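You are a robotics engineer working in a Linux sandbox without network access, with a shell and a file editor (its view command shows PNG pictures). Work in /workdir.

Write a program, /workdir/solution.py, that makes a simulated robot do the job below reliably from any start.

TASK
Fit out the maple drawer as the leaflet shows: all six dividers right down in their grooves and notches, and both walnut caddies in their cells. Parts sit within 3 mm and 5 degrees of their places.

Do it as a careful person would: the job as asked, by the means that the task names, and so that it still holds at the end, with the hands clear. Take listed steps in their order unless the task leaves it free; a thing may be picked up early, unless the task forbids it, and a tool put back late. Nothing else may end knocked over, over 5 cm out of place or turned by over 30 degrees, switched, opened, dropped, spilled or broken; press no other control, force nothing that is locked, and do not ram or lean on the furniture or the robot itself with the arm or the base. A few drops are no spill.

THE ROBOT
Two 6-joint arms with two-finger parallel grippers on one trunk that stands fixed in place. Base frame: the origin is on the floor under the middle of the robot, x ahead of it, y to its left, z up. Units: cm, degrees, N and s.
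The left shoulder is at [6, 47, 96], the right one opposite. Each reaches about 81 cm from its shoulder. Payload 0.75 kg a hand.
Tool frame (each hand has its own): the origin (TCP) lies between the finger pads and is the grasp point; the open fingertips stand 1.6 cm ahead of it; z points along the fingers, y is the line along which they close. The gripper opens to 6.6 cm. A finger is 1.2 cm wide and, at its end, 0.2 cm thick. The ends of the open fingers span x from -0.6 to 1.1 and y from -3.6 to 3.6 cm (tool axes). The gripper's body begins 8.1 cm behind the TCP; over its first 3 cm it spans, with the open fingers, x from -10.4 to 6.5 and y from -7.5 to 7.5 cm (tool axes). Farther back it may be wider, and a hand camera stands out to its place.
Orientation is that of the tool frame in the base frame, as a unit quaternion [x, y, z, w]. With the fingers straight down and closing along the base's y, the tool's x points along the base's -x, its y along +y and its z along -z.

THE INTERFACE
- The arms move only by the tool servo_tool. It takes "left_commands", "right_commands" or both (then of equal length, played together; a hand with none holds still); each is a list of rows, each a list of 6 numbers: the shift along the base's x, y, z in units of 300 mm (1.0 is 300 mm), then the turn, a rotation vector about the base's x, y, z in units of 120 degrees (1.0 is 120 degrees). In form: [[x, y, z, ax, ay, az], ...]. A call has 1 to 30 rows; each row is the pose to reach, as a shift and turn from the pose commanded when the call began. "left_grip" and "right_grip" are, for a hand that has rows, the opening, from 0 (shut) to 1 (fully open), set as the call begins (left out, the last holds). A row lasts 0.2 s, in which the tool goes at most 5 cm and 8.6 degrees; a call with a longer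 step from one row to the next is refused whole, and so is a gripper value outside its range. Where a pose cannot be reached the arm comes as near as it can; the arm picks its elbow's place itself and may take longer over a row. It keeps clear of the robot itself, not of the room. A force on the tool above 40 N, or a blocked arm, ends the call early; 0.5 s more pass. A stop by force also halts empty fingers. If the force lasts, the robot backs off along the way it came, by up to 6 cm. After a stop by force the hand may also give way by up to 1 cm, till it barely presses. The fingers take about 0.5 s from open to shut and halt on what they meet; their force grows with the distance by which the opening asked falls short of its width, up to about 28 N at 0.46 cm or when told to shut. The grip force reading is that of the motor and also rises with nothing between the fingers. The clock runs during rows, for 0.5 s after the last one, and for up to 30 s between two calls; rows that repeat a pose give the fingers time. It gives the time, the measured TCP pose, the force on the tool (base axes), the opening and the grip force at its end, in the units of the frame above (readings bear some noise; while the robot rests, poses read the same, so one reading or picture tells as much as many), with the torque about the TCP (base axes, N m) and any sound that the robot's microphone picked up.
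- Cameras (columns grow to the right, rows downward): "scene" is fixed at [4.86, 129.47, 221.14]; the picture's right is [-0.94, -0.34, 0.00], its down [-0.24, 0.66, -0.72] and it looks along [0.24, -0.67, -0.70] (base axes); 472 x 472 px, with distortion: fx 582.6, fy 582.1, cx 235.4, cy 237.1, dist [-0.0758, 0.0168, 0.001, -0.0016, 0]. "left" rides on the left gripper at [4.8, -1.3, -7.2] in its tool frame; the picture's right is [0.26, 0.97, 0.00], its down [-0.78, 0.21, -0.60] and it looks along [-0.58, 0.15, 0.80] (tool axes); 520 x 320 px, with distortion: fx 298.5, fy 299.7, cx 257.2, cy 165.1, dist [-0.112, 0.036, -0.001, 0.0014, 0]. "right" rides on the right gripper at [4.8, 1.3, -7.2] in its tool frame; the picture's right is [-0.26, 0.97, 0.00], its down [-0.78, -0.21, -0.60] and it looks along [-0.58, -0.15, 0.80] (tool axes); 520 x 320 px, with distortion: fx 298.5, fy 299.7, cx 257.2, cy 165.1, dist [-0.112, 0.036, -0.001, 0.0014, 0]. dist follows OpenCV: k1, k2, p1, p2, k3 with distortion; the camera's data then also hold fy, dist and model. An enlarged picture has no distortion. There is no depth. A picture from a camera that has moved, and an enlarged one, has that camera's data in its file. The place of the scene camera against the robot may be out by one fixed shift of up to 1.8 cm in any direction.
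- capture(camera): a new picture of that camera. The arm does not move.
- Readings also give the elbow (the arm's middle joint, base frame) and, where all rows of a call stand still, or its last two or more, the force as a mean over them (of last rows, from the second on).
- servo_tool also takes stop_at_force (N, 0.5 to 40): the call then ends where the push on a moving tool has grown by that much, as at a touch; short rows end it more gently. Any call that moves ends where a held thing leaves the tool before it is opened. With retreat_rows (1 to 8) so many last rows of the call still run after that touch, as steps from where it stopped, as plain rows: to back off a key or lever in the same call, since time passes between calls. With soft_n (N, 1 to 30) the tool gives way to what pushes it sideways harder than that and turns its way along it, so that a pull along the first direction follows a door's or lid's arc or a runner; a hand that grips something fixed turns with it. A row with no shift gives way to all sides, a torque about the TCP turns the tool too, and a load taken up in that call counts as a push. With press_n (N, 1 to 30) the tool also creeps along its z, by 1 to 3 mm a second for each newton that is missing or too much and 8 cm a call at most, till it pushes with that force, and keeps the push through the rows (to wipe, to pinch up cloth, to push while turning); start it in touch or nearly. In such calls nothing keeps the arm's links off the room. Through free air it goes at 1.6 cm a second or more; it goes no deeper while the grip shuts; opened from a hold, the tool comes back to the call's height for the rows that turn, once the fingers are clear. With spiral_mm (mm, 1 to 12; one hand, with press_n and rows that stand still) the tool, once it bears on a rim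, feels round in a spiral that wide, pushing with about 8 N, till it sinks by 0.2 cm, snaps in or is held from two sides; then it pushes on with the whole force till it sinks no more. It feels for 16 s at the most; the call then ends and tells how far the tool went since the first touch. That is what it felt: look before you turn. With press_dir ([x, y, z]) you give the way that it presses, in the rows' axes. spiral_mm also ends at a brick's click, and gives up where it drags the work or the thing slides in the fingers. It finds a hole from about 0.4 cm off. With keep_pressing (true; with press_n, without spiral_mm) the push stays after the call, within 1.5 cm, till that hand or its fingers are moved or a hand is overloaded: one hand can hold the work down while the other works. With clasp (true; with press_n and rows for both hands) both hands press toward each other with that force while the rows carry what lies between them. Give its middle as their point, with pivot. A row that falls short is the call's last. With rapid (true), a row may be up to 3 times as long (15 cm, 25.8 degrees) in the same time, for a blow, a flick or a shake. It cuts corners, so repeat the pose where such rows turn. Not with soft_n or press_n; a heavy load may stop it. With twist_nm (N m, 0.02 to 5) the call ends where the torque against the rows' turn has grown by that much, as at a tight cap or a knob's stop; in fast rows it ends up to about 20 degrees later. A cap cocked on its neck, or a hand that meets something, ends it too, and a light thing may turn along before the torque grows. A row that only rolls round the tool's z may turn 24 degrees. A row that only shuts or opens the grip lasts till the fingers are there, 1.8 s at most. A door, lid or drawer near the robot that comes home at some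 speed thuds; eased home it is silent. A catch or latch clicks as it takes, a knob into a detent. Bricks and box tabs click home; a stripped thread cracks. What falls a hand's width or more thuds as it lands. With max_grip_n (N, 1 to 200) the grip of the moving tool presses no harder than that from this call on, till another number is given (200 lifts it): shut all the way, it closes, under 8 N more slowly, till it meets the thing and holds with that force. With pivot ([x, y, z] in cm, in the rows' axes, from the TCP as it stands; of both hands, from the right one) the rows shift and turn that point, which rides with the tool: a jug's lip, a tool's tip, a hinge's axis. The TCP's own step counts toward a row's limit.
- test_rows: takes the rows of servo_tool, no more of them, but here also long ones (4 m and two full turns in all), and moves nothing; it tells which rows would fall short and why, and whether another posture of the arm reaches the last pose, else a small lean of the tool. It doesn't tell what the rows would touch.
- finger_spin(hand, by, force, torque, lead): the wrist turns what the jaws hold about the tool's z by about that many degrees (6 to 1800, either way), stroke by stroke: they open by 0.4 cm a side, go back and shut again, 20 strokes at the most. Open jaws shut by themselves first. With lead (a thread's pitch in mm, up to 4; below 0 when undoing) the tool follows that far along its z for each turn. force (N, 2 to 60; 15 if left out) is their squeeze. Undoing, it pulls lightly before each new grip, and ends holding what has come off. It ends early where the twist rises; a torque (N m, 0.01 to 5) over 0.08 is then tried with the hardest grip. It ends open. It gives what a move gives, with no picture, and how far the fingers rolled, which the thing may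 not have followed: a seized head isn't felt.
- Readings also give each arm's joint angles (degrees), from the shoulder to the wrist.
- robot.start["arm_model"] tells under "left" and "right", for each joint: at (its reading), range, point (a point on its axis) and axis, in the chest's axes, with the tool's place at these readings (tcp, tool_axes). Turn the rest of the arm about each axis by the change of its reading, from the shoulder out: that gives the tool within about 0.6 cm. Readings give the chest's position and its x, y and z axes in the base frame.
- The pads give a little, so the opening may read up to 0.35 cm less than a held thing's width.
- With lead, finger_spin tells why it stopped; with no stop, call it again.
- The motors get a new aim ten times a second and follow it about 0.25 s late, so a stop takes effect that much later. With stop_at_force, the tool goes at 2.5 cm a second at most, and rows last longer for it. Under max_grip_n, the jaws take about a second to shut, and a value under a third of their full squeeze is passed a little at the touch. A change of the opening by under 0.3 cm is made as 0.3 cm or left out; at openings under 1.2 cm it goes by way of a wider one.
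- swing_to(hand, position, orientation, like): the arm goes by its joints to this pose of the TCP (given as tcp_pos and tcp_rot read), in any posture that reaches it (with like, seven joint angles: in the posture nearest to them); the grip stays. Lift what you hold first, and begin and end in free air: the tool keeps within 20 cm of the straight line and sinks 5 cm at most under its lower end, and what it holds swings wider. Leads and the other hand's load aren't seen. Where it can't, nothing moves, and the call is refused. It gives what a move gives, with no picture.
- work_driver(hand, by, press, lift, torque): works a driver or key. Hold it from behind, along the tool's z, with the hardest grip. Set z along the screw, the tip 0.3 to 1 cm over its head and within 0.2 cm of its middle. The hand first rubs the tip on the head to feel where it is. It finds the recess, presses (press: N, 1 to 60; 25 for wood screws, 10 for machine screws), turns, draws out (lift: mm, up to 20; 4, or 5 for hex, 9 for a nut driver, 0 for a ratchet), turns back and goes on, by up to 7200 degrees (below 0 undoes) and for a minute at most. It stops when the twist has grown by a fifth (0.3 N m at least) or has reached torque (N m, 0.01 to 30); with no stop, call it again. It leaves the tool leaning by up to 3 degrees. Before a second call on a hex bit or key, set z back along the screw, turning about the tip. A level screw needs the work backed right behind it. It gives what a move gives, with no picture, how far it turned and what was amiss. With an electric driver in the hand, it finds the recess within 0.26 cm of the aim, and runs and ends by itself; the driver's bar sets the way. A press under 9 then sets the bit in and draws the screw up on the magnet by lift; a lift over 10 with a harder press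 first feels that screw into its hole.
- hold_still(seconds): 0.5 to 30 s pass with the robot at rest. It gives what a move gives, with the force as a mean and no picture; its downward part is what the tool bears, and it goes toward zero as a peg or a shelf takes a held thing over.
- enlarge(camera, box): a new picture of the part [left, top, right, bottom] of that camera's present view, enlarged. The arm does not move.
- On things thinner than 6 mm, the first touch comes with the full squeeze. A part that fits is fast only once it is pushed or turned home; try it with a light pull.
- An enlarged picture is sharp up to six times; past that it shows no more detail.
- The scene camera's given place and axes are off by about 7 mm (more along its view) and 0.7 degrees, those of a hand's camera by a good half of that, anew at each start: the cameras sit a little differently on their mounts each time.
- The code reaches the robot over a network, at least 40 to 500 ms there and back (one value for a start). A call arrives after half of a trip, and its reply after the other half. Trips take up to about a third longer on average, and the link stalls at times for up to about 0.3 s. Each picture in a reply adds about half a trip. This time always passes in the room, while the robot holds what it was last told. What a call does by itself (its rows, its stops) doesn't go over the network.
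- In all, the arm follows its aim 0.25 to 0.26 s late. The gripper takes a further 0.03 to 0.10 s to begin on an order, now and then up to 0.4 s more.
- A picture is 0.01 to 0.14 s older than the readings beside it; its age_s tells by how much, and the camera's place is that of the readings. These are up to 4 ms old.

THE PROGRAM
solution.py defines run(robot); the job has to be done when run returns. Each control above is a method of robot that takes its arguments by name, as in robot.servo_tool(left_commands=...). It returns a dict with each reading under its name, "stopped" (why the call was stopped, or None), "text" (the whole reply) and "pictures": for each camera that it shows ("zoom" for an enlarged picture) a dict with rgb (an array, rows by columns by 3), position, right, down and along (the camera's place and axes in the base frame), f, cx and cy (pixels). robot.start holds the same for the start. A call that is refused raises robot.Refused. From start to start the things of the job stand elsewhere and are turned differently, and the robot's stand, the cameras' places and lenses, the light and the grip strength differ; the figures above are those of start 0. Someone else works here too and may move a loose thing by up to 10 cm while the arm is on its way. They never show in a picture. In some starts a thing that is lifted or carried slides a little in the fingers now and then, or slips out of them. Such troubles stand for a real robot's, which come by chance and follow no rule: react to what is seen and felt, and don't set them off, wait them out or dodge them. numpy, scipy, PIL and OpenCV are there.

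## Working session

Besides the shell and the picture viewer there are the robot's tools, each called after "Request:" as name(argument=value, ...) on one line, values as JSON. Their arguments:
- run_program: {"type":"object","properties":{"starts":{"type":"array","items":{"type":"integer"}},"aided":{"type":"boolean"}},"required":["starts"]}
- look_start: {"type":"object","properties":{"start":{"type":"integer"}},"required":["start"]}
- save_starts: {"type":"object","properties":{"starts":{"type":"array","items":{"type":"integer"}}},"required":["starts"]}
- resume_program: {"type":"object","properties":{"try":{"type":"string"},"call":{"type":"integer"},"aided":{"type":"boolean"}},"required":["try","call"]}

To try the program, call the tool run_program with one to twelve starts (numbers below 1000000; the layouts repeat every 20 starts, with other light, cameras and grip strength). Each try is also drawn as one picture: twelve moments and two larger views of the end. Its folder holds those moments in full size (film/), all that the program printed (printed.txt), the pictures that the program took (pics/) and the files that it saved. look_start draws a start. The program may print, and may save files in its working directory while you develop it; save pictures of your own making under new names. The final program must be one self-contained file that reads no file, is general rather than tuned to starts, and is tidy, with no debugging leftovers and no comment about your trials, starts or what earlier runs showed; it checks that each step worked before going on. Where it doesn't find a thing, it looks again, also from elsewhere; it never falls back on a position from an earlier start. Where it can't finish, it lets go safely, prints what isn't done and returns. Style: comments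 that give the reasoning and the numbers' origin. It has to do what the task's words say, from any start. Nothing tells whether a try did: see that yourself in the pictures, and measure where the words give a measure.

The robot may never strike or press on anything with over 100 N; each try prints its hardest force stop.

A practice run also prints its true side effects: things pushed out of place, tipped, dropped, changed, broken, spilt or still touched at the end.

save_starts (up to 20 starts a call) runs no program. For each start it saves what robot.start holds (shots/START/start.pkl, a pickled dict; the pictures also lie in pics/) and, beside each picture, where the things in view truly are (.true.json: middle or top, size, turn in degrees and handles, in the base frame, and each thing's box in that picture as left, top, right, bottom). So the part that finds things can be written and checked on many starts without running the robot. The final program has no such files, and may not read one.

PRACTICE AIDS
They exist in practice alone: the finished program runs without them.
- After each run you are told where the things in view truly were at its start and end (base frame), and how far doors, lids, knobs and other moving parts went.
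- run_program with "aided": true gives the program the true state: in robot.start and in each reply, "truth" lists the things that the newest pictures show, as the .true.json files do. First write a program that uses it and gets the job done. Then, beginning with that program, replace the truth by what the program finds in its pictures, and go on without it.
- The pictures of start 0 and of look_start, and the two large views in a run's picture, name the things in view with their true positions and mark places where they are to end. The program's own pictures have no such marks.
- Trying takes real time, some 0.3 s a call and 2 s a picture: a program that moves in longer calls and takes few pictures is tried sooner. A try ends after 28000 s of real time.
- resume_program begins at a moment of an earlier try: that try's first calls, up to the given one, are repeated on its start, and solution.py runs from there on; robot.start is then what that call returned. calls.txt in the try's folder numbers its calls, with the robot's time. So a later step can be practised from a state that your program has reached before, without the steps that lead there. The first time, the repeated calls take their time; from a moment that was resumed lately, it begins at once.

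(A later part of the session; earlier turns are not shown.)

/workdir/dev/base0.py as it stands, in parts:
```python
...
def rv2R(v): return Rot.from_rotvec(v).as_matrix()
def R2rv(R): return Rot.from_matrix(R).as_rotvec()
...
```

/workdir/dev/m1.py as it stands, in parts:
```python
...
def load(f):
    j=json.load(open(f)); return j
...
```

View /workdir/pics/a.png

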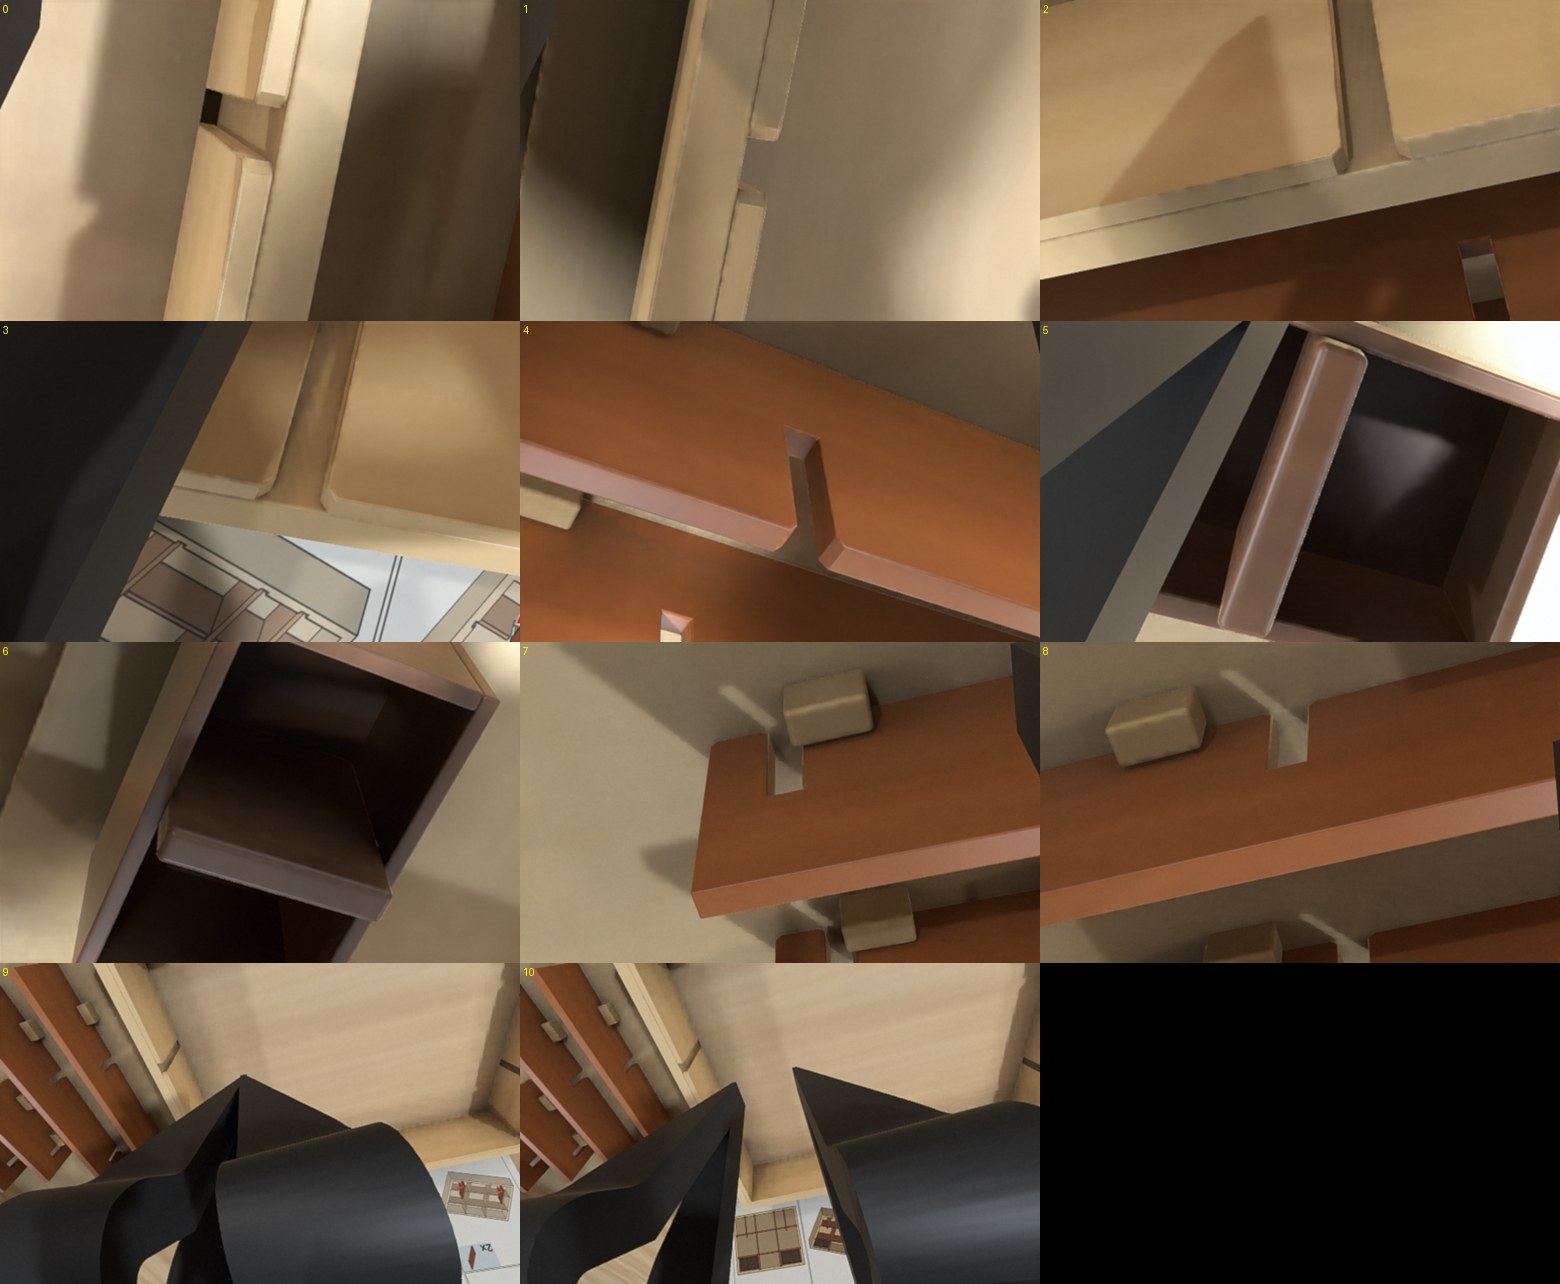

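```bash
cd /workdir/dev; cat > kin0.py <<'E'
from base0 import *
class Kin:
    def __init__(s,start,name):
        m=start['arm_model'][name]; c=np.array(start['chest position'])*[0,0,0]+[0,0,96]
        k=[0,1,3,4,5,6]
        s.at=np.radians(m['at'])[k]; s.pt=np.array(m['point'])[k]+c; s.ax=np.array(m['axis'])[k]; s.ax/=np.linalg.norm(s.ax,axis=1)[:,None]
        s.tcp=np.array(m['tcp'])+c; s.R=Rot.from_matrix(np.array(m['tool_axes']).T).as_matrix()
    def fk(s,q,jac=False):
        R=np.eye(3); t=np.zeros(3); A=[];P=[]
        for i in range(6):
            A.append(R@s.ax[i]); P.append(R@s.pt[i]+t)
            Ri=rv2R(s.ax[i]*(q[i]-s.at[i]))
            t=t+R@(s.pt[i]-Ri@s.pt[i]); R=R@Ri
        p=R@s.tcp+t
        if jac:
            A=np.array(A);P=np.array(P)
            return p,R@s.R,np.r_[np.cross(A,p-P).T,A.T],A,P
        return p,R@s.R
    def ik(s,p,R,q):
        q=np.array(q,float)
        for _ in range(20):
            a,B,J,_,_=s.fk(q,True)
            e=np.r_[p-a,R2rv(R@B.T)]
            if np.abs(e).max()<1e-7: break
            q+=np.linalg.solve(J,e)
        return q
K6=[0,1,3,4,5,6]
E
python3 -c "
from kin0 import *
np.set_printoptions(precision=2,suppress=True,linewidth=200)
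D=pickle.load(open('../runs/005_start3/log.pkl','rb'))
k=Kin(D['start'],'left')
M=[l for l in D['log'] if l['kind']=='move' and l['hand']=='left']
for i,l in enumerate(M[:23+84]):
    r=l['r']; q=np.radians(r['left_joint angles'])[K6]
    p,R=k.fk(q); pr=np.array(r['left_tcp_pos']); Rr=Rot.from_quat(r['left_tcp_rot']).as_matrix()
    qc=k.ik(l['pc'],l['Rc'],q); qr=k.ik(pr,Rr,q)
    print(i,l['pc'],pr-l['pc'],'qc-q',np.degrees(qc-q),'q',np.degrees(q),'F',r['left_force'], 'fk',np.abs(p-pr).max().round(2))
"
```

```text
0 [33. 15. 90.] [-0.11 -0.31 -0.04] qc-q [-0.36 -0.79  1.08 -0.06 -1.06 -0.22] q [50.2 18.4 96.6  0.1 65.8 50. ] F [-0.2, -0.6, 0.8] fk 0.03
1 [37.4 14.  90. ] [-0.45  0.4  -0.85] qc-q [-0.14 -0.08 -1.79  0.52  0.64 -0.17] q [38.7 40.4 66.4 17.9 98.3 37.7] F [-3.4, 2.1, -0.5] fk 0.04
2 [37.4 14.  84.6] [-0.2  -0.01 -0.51] qc-q [-0.14 -0.64 -0.06 -0.    0.14 -0.03] q [38.7 44.9 68.2 18.2 91.7 35.2] F [0.9, -0.2, 1.1] fk 0.03
3 [37.4 14.  90. ] [-0.53  0.44 -2.08] qc-q [-0.04 -1.98 -1.19  0.22  0.44  0.73] q [38.6 42.3 65.8 18.2 98.5 36.8] F [-1.4, -0.4, -2.0] fk 0.05
4 [29.   3.6 90. ] [-0.22  0.27 -0.9 ] qc-q [ 0.1  -0.68 -0.82 -0.54  0.01 -0.57] q [ 66.6  56.4  36.4 -12.2 116.1 -25.6] F [-0.2, 2.1, 1.0] fk 0.01
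5 [29.   3.6 84.6] [-0.04  0.22 -0.64] qc-q [ 0.1  -0.28 -0.84 -0.01  0.63  0.46] q [ 66.6  58.1  42.7 -12.  107.3 -24.7] F [0.0, -0.9, 1.0] fk 0.05
6 [29.   3.6 90. ] [-0.18  0.43 -2.21] qc-q [ 0.1  -1.88 -1.32 -0.24  0.71 -0.27] q [ 66.6  57.6  36.9 -12.5 115.4 -25.9] F [-1.1, 0.3, -0.8] fk 0.03
7 [37.4 11.  90. ] [-0.53  0.06 -1.55] qc-q [-0.3  -1.71 -0.34 -0.26 -0.05  0.54] q [ 49.2  29.8  81.1   0.3  71.2 108.3] F [2.0, -4.0, -0.8] fk 0.04
8 [37.4 11.  83.7] [-0.33 -0.02 -0.48] qc-q [-0.2  -0.34 -0.36 -0.15  0.29  0.23] q [ 49.1  33.4  85.6   0.2  61.4 108.6] F [-0.2, -0.5, 1.5] fk 0.05
9 [37.4 11.  90. ] [-0.66  0.51 -1.93] qc-q [-0.1  -1.41 -1.54 -0.16  0.45  0.24] q [ 49.   29.5  82.3   0.2  70.7 108.6] F [0.1, -0.2, -0.9] fk 0.03
10 [51.   3.6 90. ] [-3.77  1.63 -1.44] qc-q [    252.14 -150326.42  304162.68   -1447.26 -153755.01    -326.29] q [ 45.3  64.8  15.4   0.2 101.4  59. ] F [-2.1, 1.4, -0.1] fk 0.04
11 [51.   3.6 83.7] [-3.84  1.81 -2.58] qc-q [   -1.34   719.29 -1442.62    -0.17   721.07   -14.88] q [45.3 63.3 32.7  0.2 86.3 58.8] F [5.3, -5.3, -0.6] fk 0.06
12 [51.   3.6 90. ] [-3.62  1.65 -1.39] qc-q [  -1.24  334.81 -672.16   -0.16  336.28  -14.91] q [45.2 63.2 18.5  0.2 99.4 58.8] F [-2.8, 2.4, -0.4] fk 0.04
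13 [36.4 29.5 90. ] [-3.33  1.58 -0.73] qc-q [ -0.56   4.61  -7.79   0.05   1.81 -14.48] q [ 30.5   1.7 121.9  -0.1  57.8 -45.6] F [1.8, -1.5, -0.2] fk 0.05
14 [36.4 29.5 82.7] [-3.5   1.67 -0.38] qc-q [ -0.56   4.78  -8.61  -0.05   3.46 -14.17] q [ 30.5  10.1 127.6   0.   42.7 -45.9] F [1.4, -0.6, 0.7] fk 0.04
15 [36.4 29.5 90. ] [-3.87  1.99 -1.19] qc-q [ -0.46   4.81  -9.09   0.05   2.31 -14.28] q [ 30.4   1.5 123.2  -0.1  57.3 -45.8] F [-0.5, 0.0, -2.3] fk 0.03
16 [30.7 36.8 90. ] [-3.22  1.68 -0.39] qc-q [  1.09   5.22  -8.29   0.76   3.05 -11.66] q [ 15.3   5.6 122.1   7.4  81.4  25.1] F [0.8, -0.6, 0.5] fk 0.02
17 [30.7 36.8 86.2] [-3.24  1.62 -0.32] qc-q [  0.99   4.64  -8.19   0.62   3.31 -12.45] q [ 15.4  10.7 124.3   7.7  74.4  24.9] F [0.4, -0.7, 1.1] fk 0.01
18 [30.7 36.8 90. ] [-3.69  1.79 -1.03] qc-q [  1.19   4.02  -8.89   0.56   3.05 -11.66] q [ 15.2   6.8 122.7   7.6  81.4  25.1] F [-0.4, -0.3, -1.7] fk 0.02
19 [30.7 41.8 90. ] [-3.33  1.56 -0.44] qc-q [  1.06   5.67  -6.73  -0.     0.19 -13.09] q [ 18.3 -14.3 139.6 -11.   59.4 -51.7] F [1.5, -0.5, 0.0] fk 0.03
20 [30.7 41.8 86.2] [-3.18  1.61  0.03] qc-q [  1.16   6.08  -6.78   0.29   0.7  -12.47] q [ 18.2  -9.4 143.  -12.5  50.4 -50.2] F [0.0, -1.3, 0.2] fk 0.02
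21 [30.7 41.8 92. ] [-3.89  1.87 -0.95] qc-q [  1.26   6.16  -8.05   0.14   0.55 -12.83] q [ 18.1 -17.1 138.8 -10.7  63.4 -52.9] F [-0.6, 0.9, -1.5] fk 0.03
22 [42.  2. 90.] [-3.27  2.56 -1.32] qc-q [ -0.82   6.62 -14.07  -0.49   6.01 -12.7 ] q [ 47.5  31.8  79.2  15.8  56.5 -36.1] F [-2.6, 4.4, 0.4] fk 0.02
23 [42.15  2.   90.  ] [-3.31  2.45 -1.27] qc-q [ -0.94   6.55 -13.89  -0.49   5.92 -12.87] q [ 47.5  32.1  78.6  15.8  56.8 -36. ] F [-3.3, 3.9, -0.3] fk 0.05
24 [42.3  2.  90. ] [-3.43  2.4  -1.24] qc-q [ -1.06   6.69 -14.11  -0.49   5.93 -12.94] q [ 47.5  32.2  78.4  15.8  57.  -36. ] F [-2.8, 3.4, -0.2] fk 0.02
25 [42.45  2.   90.  ] [-3.56  2.31 -1.26] qc-q [ -1.18   6.83 -14.24  -0.48   5.95 -13.01] q [ 47.5  32.3  78.1  15.8  57.2 -36. ] F [-2.2, 4.2, -0.5] fk 0.07
26 [42.6  2.  90. ] [-3.65  2.26 -1.18] qc-q [ -1.29   6.96 -14.37  -0.48   6.06 -13.07] q [ 47.5  32.4  77.8  15.8  57.3 -36. ] F [-2.5, 3.1, 0.7] fk 0.06
27 [42.75  2.   90.  ] [-3.7   2.11 -1.24] qc-q [ -1.41   6.81 -14.31  -0.47   6.08 -13.14] q [ 47.5  32.8  77.3  15.8  57.5 -36. ] F [-3.4, 3.5, -0.1] fk 0.02
28 [42.9  2.  90. ] [-3.78  2.05 -1.25] qc-q [ -1.53   6.85 -14.35  -0.47   6.1  -13.2 ] q [ 47.5  33.   76.9  15.8  57.7 -36. ] F [-3.5, 2.7, -0.1] fk 0.05
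29 [43.05  2.   90.  ] [-3.8   2.16 -1.22] qc-q [ -1.44   7.09 -14.79  -0.47   6.12 -13.27] q [ 47.3  33.   76.9  15.8  57.9 -36. ] F [-2.3, 2.7, 0.3] fk 0.04
30 [43.2  2.  90. ] [-3.79  2.08 -1.22] qc-q [ -1.46   6.94 -14.54  -0.47   6.15 -13.33] q [ 47.2  33.4  76.2  15.8  58.1 -36. ] F [-3.2, 2.7, 1.1] fk 0.04
31 [43.05  2.   90.  ] [-3.61  2.06 -1.21] qc-q [ -1.34   6.69 -14.09  -0.47   5.92 -13.27] q [ 47.2  33.4  76.2  15.8  58.1 -36. ] F [-0.9, 1.4, 0.4] fk 0.01
32 [42.9  2.  90. ] [-3.42  2.02 -1.21] qc-q [ -1.23   6.45 -13.65  -0.47   5.9  -13.2 ] q [ 47.2  33.4  76.2  15.8  57.9 -36. ] F [0.3, -0.8, -0.3] fk 0.03
33 [42.75  2.   90.  ] [-3.3   2.08 -1.41] qc-q [ -1.11   6.21 -13.51  -0.47   5.88 -13.14] q [ 47.2  33.4  76.5  15.8  57.7 -36. ] F [1.2, -1.9, 0.2] fk 0.06
34 [42.6  2.  90. ] [-3.23  2.16 -1.55] qc-q [ -0.99   5.96 -13.37  -0.48   5.76 -13.07] q [ 47.2  33.4  76.8  15.8  57.6 -36. ] F [2.1, -2.3, -0.2] fk 0.04
35 [42.45  2.   90.  ] [-3.1   2.19 -1.65] qc-q [ -0.88   5.73 -13.14  -0.48   5.75 -13.01] q [ 47.2  33.4  77.   15.8  57.4 -36. ] F [2.3, -1.4, -1.0] fk 0.03
36 [42.3  2.  90. ] [-3.23  2.23 -1.91] qc-q [ -0.96   5.49 -13.31  -0.49   5.83 -12.94] q [ 47.4  33.4  77.6  15.8  57.1 -36. ] F [3.0, -2.2, -0.9] fk 0.04
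37 [42.15  2.   90.  ] [-3.2   2.27 -2.04] qc-q [ -0.94   5.25 -13.09  -0.49   5.72 -12.97] q [ 47.5  33.4  77.8  15.8  57.  -35.9] F [2.9, -2.4, -0.5] fk 0.02
38 [42.  2. 90.] [-3.23  2.31 -2.13] qc-q [ -0.92   5.22 -13.17  -0.49   5.71 -13.  ] q [ 47.6  33.2  78.3  15.8  56.8 -35.8] F [3.6, -2.2, -0.2] fk 0.03
39 [41.85  2.   90.  ] [-3.19  2.27 -2.13] qc-q [ -0.9    5.09 -12.85  -0.5    5.6  -13.03] q [ 47.7  33.1  78.4  15.8  56.7 -35.7] F [3.2, -3.6, -1.2] fk 0.05
40 [41.7  2.  90. ] [-3.29  2.19 -2.06] qc-q [ -1.08   5.06 -12.84  -0.5    5.6  -13.16] q [ 48.   32.9  78.8  15.8  56.5 -35.5] F [4.1, -3.1, -1.5] fk 0.04
41 [41.55  2.   90.  ] [-3.28  2.1  -2.03] qc-q [ -1.16   4.93 -12.43  -0.51   5.39 -13.28] q [ 48.2  32.8  78.8  15.8  56.5 -35.3] F [3.1, -3.0, -0.8] fk 0.02
42 [41.4  2.  90. ] [-3.19  2.16 -2.  ] qc-q [ -1.04   4.91 -12.33  -0.52   5.39 -13.31] q [ 48.2  32.6  79.1  15.8  56.3 -35.2] F [2.6, -3.3, -1.3] fk 0.04
43 [41.25  2.   90.  ] [-3.2   2.12 -2.02] qc-q [ -1.12   4.89 -12.33  -0.52   5.39 -13.23] q [ 48.4  32.4  79.5  15.8  56.1 -35.2] F [3.1, -3.9, -0.5] fk 0.02
44 [41.1  2.  90. ] [-3.24  2.15 -2.06] qc-q [ -1.1    4.86 -12.33  -0.53   5.49 -13.35] q [ 48.5  32.2  79.9  15.8  55.8 -35. ] F [4.5, -3.7, 0.5] fk 0.05
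45 [41.25  2.   90.  ] [-3.46  2.17 -2.12] qc-q [ -1.32   5.09 -12.93  -0.52   5.69 -13.43] q [ 48.6  32.2  80.1  15.8  55.8 -35. ] F [1.8, -1.5, -1.3] fk 0.02
46 [41.4  2.  90. ] [-3.64  2.2  -2.11] qc-q [ -1.44   5.41 -13.33  -0.52   5.69 -13.51] q [ 48.6  32.1  80.1  15.8  56.  -35. ] F [0.9, -0.8, -0.9] fk 0.05
47 [41.55  2.   90.  ] [-3.81  2.22 -2.1 ] qc-q [ -1.56   5.63 -13.73  -0.51   5.79 -13.58] q [ 48.6  32.1  80.1  15.8  56.1 -35. ] F [-0.6, 0.7, -1.0] fk 0.04
48 [41.7  2.  90. ] [-3.94  2.2  -1.97] qc-q [ -1.68   5.86 -13.94  -0.5    5.9  -13.66] q [ 48.6  32.1  79.9  15.8  56.2 -35. ] F [-1.5, 1.1, -0.8] fk 0.04
49 [41.85  2.   90.  ] [-3.95  2.01 -1.68] qc-q [ -1.8    6.09 -13.85  -0.5    5.9  -13.73] q [ 48.6  32.1  79.4  15.8  56.4 -35. ] F [-2.6, 1.4, -0.4] fk 0.04
50 [42.  2. 90.] [-3.95  1.94 -1.39] qc-q [ -1.82   6.32 -13.67  -0.49   5.81 -13.8 ] q [ 48.5  32.1  78.8  15.8  56.7 -35. ] F [-2.6, 1.6, -0.2] fk 0.05
51 [42.    2.15 90.  ] [-3.76  1.86 -1.37] qc-q [ -1.73   6.08 -13.13  -0.44   5.55 -13.78] q [ 48.3  32.1  78.7  15.8  56.8 -35.2] F [-0.1, -0.4, 0.1] fk 0.05
52 [42.   2.3 90. ] [-3.64  1.72 -1.34] qc-q [ -1.75   5.83 -12.69  -0.38   5.69 -13.75] q [ 48.2  32.1  78.7  15.8  56.5 -35.4] F [0.6, -1.6, 0.3] fk 0.04
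53 [42.    2.45 90.  ] [-3.55  1.69 -1.42] qc-q [ -1.66   5.59 -12.46  -0.43   5.54 -13.73] q [ 48.   32.1  78.9  15.9  56.5 -35.6] F [1.9, -1.6, 0.5] fk 0.01
54 [42.   2.6 90. ] [-3.59  1.81 -1.68] qc-q [ -1.57   5.35 -12.53  -0.37   5.49 -13.61] q [ 47.8  32.1  79.4  15.9  56.4 -35.9] F [2.3, -3.3, -0.1] fk 0.03
55 [42.    2.75 90.  ] [-3.61  1.86 -1.93] qc-q [ -1.59   5.12 -12.51  -0.42   5.44 -13.69] q [ 47.7  32.1  79.8  16.   56.3 -36. ] F [2.7, -2.4, -0.9] fk 0.04
56 [42.   2.9 90. ] [-3.5   1.9  -2.03] qc-q [ -1.4    4.88 -12.29  -0.36   5.39 -13.57] q [ 47.4  32.1  80.   16.   56.2 -36.3] F [2.6, -4.1, 0.3] fk 0.06
57 [42.    3.05 90.  ] [-3.62  1.93 -1.96] qc-q [ -1.52   4.95 -12.37  -0.41   5.24 -13.64] q [ 47.4  31.8  80.5  16.1  56.2 -36.4] F [2.5, -4.0, -1.1] fk 0.03
58 [42.   3.2 90. ] [-3.64  1.98 -2.02] qc-q [ -1.43   5.02 -12.56  -0.45   5.4  -13.62] q [ 47.2  31.5  81.1  16.2  55.9 -36.6] F [3.0, -3.7, -0.7] fk 0.05
59 [42.    3.05 90.  ] [-3.64  2.14 -2.02] qc-q [ -1.32   5.35 -13.07  -0.51   5.54 -13.44] q [ 47.2  31.4  81.2  16.2  55.9 -36.6] F [1.4, -1.9, -0.1] fk 0.04
60 [42.   2.9 90. ] [-3.65  2.3  -2.01] qc-q [ -1.2    5.58 -13.49  -0.56   5.59 -13.27] q [ 47.2  31.4  81.2  16.2  56.  -36.6] F [-0.9, 0.4, -0.8] fk 0.05
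61 [42.    2.75 90.  ] [-3.56  2.35 -1.81] qc-q [ -1.09   5.82 -13.51  -0.62   5.64 -13.09] q [ 47.2  31.4  80.8  16.2  56.1 -36.6] F [-1.5, 2.5, -1.1] fk 0.04
62 [42.   2.6 90. ] [-3.48  2.45 -1.69] qc-q [ -1.07   6.05 -13.73  -0.57   5.79 -13.01] q [ 47.3  31.4  80.6  16.1  56.1 -36.5] F [-1.2, 3.3, -0.1] fk 0.04
63 [42.    2.45 90.  ] [-3.33  2.36 -1.33] qc-q [ -0.96   6.29 -13.56  -0.53   5.74 -13.13] q [ 47.3  31.4  80.   16.   56.3 -36.2] F [-1.3, 2.6, -0.2] fk 0.03
64 [42.   2.3 90. ] [-3.39  2.38 -1.29] qc-q [ -1.05   6.53 -13.79  -0.58   5.89 -13.05] q [ 47.5  31.4  79.8  16.   56.3 -36.1] F [-2.1, 3.4, 0.7] fk 0.05
65 [42.    2.15 90.  ] [-3.4   2.31 -1.23] qc-q [ -1.03   6.48 -13.73  -0.54   5.85 -13.18] q [ 47.6  31.7  79.3  15.9  56.5 -35.8] F [-2.5, 3.2, 0.3] fk 0.03
66 [42.  2. 90.] [-3.35  2.39 -1.19] qc-q [ -1.02   6.62 -13.87  -0.59   5.81 -13.1 ] q [ 47.7  31.8  79.   15.9  56.7 -35.7] F [-2.1, 3.4, -0.8] fk 0.05
67 [42.    1.85 90.  ] [-3.36  2.44 -1.16] qc-q [ -0.91   6.77 -14.01  -0.55   5.77 -13.02] q [ 47.7  31.9  78.7  15.8  56.9 -35.6] F [-3.6, 2.7, 0.3] fk 0.04
68 [42.   1.7 90. ] [-3.3   2.47 -1.2 ] qc-q [ -0.9    6.72 -14.06  -0.61   5.84 -12.94] q [ 47.8  32.2  78.3  15.8  57.  -35.5] F [-2.2, 3.2, -0.1] fk 0.02
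69 [42.    1.55 90.  ] [-3.34  2.37 -1.24] qc-q [ -0.98   6.67 -14.02  -0.56   5.9  -13.07] q [ 48.   32.5  77.8  15.7  57.1 -35.2] F [-2.5, 3.8, 0.5] fk 0.03
70 [42.   1.4 90. ] [-3.41  2.35 -1.2 ] qc-q [ -1.07   6.82 -14.17  -0.52   5.97 -13.09] q [ 48.2  32.6  77.5  15.6  57.2 -35. ] F [-2.8, 3.2, 0.0] fk 0.05
71 [42.    1.25 90.  ] [-3.4   2.43 -1.16] qc-q [ -1.06   6.88 -14.34  -0.57   6.04 -13.11] q [ 48.3  32.8  77.2  15.6  57.3 -34.8] F [-2.7, 2.8, 0.1] fk 0.05
72 [42.   1.1 90. ] [-3.36  2.45 -1.26] qc-q [ -0.95   6.84 -14.5   -0.53   6.12 -13.04] q [ 48.3  33.1  76.9  15.5  57.4 -34.7] F [-2.5, 3.1, -0.1] fk 0.04
73 [42.    1.25 90.  ] [-3.35  2.28 -1.25] qc-q [ -1.06   6.58 -13.94  -0.47   5.94 -13.21] q [ 48.3  33.1  76.8  15.5  57.4 -34.7] F [-1.4, 2.7, -1.4] fk 0.04
74 [42.   1.4 90. ] [-3.32  2.1  -1.27] qc-q [ -1.17   6.32 -13.47  -0.42   5.97 -13.39] q [ 48.3  33.1  76.8  15.5  57.2 -34.7] F [0.8, -1.3, 0.3] fk 0.06
75 [42.    1.55 90.  ] [-3.37  2.03 -1.43] qc-q [ -1.28   6.07 -13.32  -0.36   5.9  -13.57] q [ 48.3  33.1  77.1  15.5  57.1 -34.7] F [1.4, -1.3, 0.4] fk 0.04
76 [42.   1.7 90. ] [-3.45  1.98 -1.61] qc-q [ -1.4    5.82 -13.26  -0.41   5.94 -13.74] q [ 48.3  33.1  77.5  15.6  56.9 -34.7] F [1.7, -2.1, -0.1] fk 0.01
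77 [42.    1.85 90.  ] [-3.56  1.93 -1.83] qc-q [ -1.51   5.57 -13.21  -0.35   5.87 -13.72] q [ 48.3  33.1  77.9  15.6  56.8 -34.9] F [2.8, -2.2, -0.2] fk 0.04
78 [42.  2. 90.] [-3.72  1.93 -2.1 ] qc-q [ -1.62   5.32 -13.27  -0.39   5.91 -13.7 ] q [ 48.3  33.1  78.4  15.7  56.6 -35.1] F [1.8, -3.7, -0.7] fk 0.03
79 [42.    2.   90.15] [-3.81  2.   -2.25] qc-q [ -1.62   5.24 -13.42  -0.43   5.83 -13.63] q [ 48.3  33.1  78.4  15.7  56.9 -35.1] F [0.8, -1.3, -0.5] fk 0.04
80 [42.   2.  90.3] [-3.82  2.03 -2.38] qc-q [ -1.62   5.16 -13.57  -0.46   5.96 -13.56] q [ 48.3  33.1  78.4  15.7  57.  -35.1] F [1.0, -1.2, -0.8] fk 0.03
81 [42.    2.   90.45] [-3.85  2.05 -2.52] qc-q [ -1.62   5.18 -13.72  -0.49   5.98 -13.49] q [ 48.3  33.   78.4  15.7  57.2 -35.1] F [1.0, -1.3, -1.4] fk 0.05
82 [42.   2.  90.6] [-3.93  2.15 -2.65] qc-q [ -1.62   5.1  -13.88  -0.52   5.9  -13.43] q [ 48.3  33.   78.4  15.7  57.5 -35.1] F [0.7, -0.8, -1.1] fk 0.01
83 [42.    2.   90.75] [-3.94  2.17 -2.74] qc-q [ -1.62   5.13 -14.03  -0.55   5.93 -13.36] q [ 48.3  32.9  78.4  15.7  57.7 -35.1] F [-0.8, -0.7, -1.4] fk 0.03
84 [42.   2.  90.9] [-3.94  2.18 -2.7 ] qc-q [ -1.62   5.25 -14.09  -0.48   5.95 -13.29] q [ 48.3  32.7  78.3  15.6  57.9 -35.1] F [-0.7, -1.0, -1.9] fk 0.06
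85 [42.    2.   91.05] [-3.88  2.1  -2.61] qc-q [ -1.62   5.18 -13.85  -0.51   5.88 -13.22] q [ 48.3  32.7  77.9  15.6  58.2 -35.1] F [0.8, 0.0, -2.7] fk 0.03
86 [42.   2.  91.2] [-3.84  2.11 -2.64] qc-q [ -1.62   5.11 -13.82  -0.44   5.81 -13.25] q [ 48.3  32.7  77.7  15.5  58.5 -35. ] F [-0.2, 0.0, -1.6] fk 0.03
87 [42.    2.   91.05] [-3.82  2.1  -2.46] qc-q [ -1.62   5.18 -13.55  -0.41   5.58 -13.32] q [ 48.3  32.7  77.6  15.5  58.5 -35. ] F [0.6, 0.7, -1.2] fk 0.04
88 [42.   2.  90.9] [-3.78  2.05 -2.26] qc-q [ -1.62   5.25 -13.39  -0.38   5.55 -13.39] q [ 48.3  32.7  77.6  15.5  58.3 -35. ] F [-0.4, -0.7, -0.9] fk 0.04
89 [42.    2.   90.75] [-3.7   1.96 -2.08] qc-q [ -1.62   5.33 -13.23  -0.35   5.53 -13.46] q [ 48.3  32.7  77.6  15.5  58.1 -35. ] F [0.8, -1.5, -0.3] fk 0.04
90 [42.   2.  90.6] [-3.64  1.94 -1.87] qc-q [ -1.62   5.5  -13.08  -0.32   5.6  -13.53] q [ 48.3  32.6  77.6  15.5  57.8 -35. ] F [1.4, -1.9, -0.5] fk 0.05
91 [42.    2.   90.45] [-3.56  1.88 -1.71] qc-q [ -1.52   5.58 -12.92  -0.29   5.58 -13.59] q [ 48.2  32.6  77.6  15.5  57.6 -35. ] F [1.6, -1.5, 0.9] fk 0.04
92 [42.   2.  90.3] [-3.52  1.84 -1.55] qc-q [ -1.52   5.66 -12.77  -0.36   5.56 -13.66] q [ 48.2  32.6  77.6  15.6  57.4 -35. ] F [0.5, -1.7, -0.8] fk 0.03
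93 [42.    2.   90.15] [-3.5  1.8 -1.4] qc-q [ -1.52   5.74 -12.62  -0.33   5.43 -13.73] q [ 48.2  32.6  77.6  15.6  57.3 -35. ] F [1.0, -0.7, -0.4] fk 0.04
94 [42.  2. 90.] [-3.49  1.8  -1.32] qc-q [ -1.52   5.82 -12.67  -0.39   5.51 -13.8 ] q [ 48.2  32.6  77.8  15.7  57.  -35. ] F [2.6, -1.0, 0.6] fk 0.02
95 [42.    2.   89.85] [-3.47  1.78 -1.17] qc-q [ -1.52   5.9  -12.52  -0.36   5.39 -13.77] q [ 48.2  32.6  77.8  15.7  56.9 -35.1] F [1.6, -2.8, 0.3] fk 0.03
96 [42.   2.  89.7] [-3.53  1.86 -1.24] qc-q [ -1.52   5.99 -12.78  -0.43   5.57 -13.74] q [ 48.2  32.6  78.2  15.8  56.5 -35.2] F [1.3, -1.6, -0.5] fk 0.06
97 [42.    2.   89.55] [-3.51  1.83 -1.11] qc-q [ -1.52   6.07 -12.73  -0.4    5.55 -13.6 ] q [ 48.2  32.6  78.3  15.8  56.3 -35.4] F [1.5, -2.0, 0.4] fk 0.04
98 [42.   2.  89.4] [-3.45  1.79 -0.98] qc-q [ -1.52   6.16 -12.59  -0.37   5.53 -13.67] q [ 48.2  32.6  78.3  15.8  56.1 -35.4] F [-0.1, -1.2, 0.5] fk 0.07
99 [42.    2.   89.25] [-3.49  1.81 -0.96] qc-q [ -1.52   6.24 -12.75  -0.43   5.61 -13.64] q [ 48.2  32.6  78.6  15.9  55.8 -35.5] F [0.3, -0.6, 0.5] fk 0.06
100 [42.   2.  89.1] [-3.5   1.86 -0.94] qc-q [ -1.52   6.23 -12.92  -0.4    5.7  -13.61] q [ 48.2  32.7  78.9  15.9  55.5 -35.6] F [1.1, -1.1, 1.0] fk 0.06
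101 [42.    2.   89.25] [-3.51  1.88 -1.11] qc-q [ -1.52   6.14 -13.05  -0.43   5.81 -13.54] q [ 48.2  32.7  78.9  15.9  55.6 -35.6] F [-0.1, 0.0, 0.1] fk 0.05
102 [42.   2.  89.4] [-3.59  1.92 -1.27] qc-q [ -1.52   6.06 -13.19  -0.47   5.83 -13.47] q [ 48.2  32.7  78.9  15.9  55.8 -35.6] F [-0.1, -0.9, 0.5] fk 0.05
103 [42.    2.   89.55] [-3.61  1.99 -1.43] qc-q [ -1.52   5.97 -13.33  -0.5    5.85 -13.4 ] q [ 48.2  32.7  78.9  15.9  56.  -35.6] F [-0.1, -0.3, -0.6] fk 0.05
104 [42.   2.  89.7] [-3.71  2.04 -1.6 ] qc-q [ -1.52   5.89 -13.48  -0.53   5.77 -13.34] q [ 48.2  32.7  78.9  15.9  56.3 -35.6] F [-1.8, 1.4, -1.1] fk 0.05
105 [42.    2.   89.85] [-3.73  2.07 -1.75] qc-q [ -1.52   5.9  -13.62  -0.56   5.79 -13.27] q [ 48.2  32.6  78.9  15.9  56.5 -35.6] F [-1.3, 0.5, -0.9] fk 0.03
106 [42.  2. 90.] [-3.79  2.13 -1.92] qc-q [ -1.52   5.82 -13.67  -0.59   5.81 -13.2 ] q [ 48.2  32.6  78.8  15.9  56.7 -35.6] F [-0.8, 0.5, -0.8] fk 0.09
```

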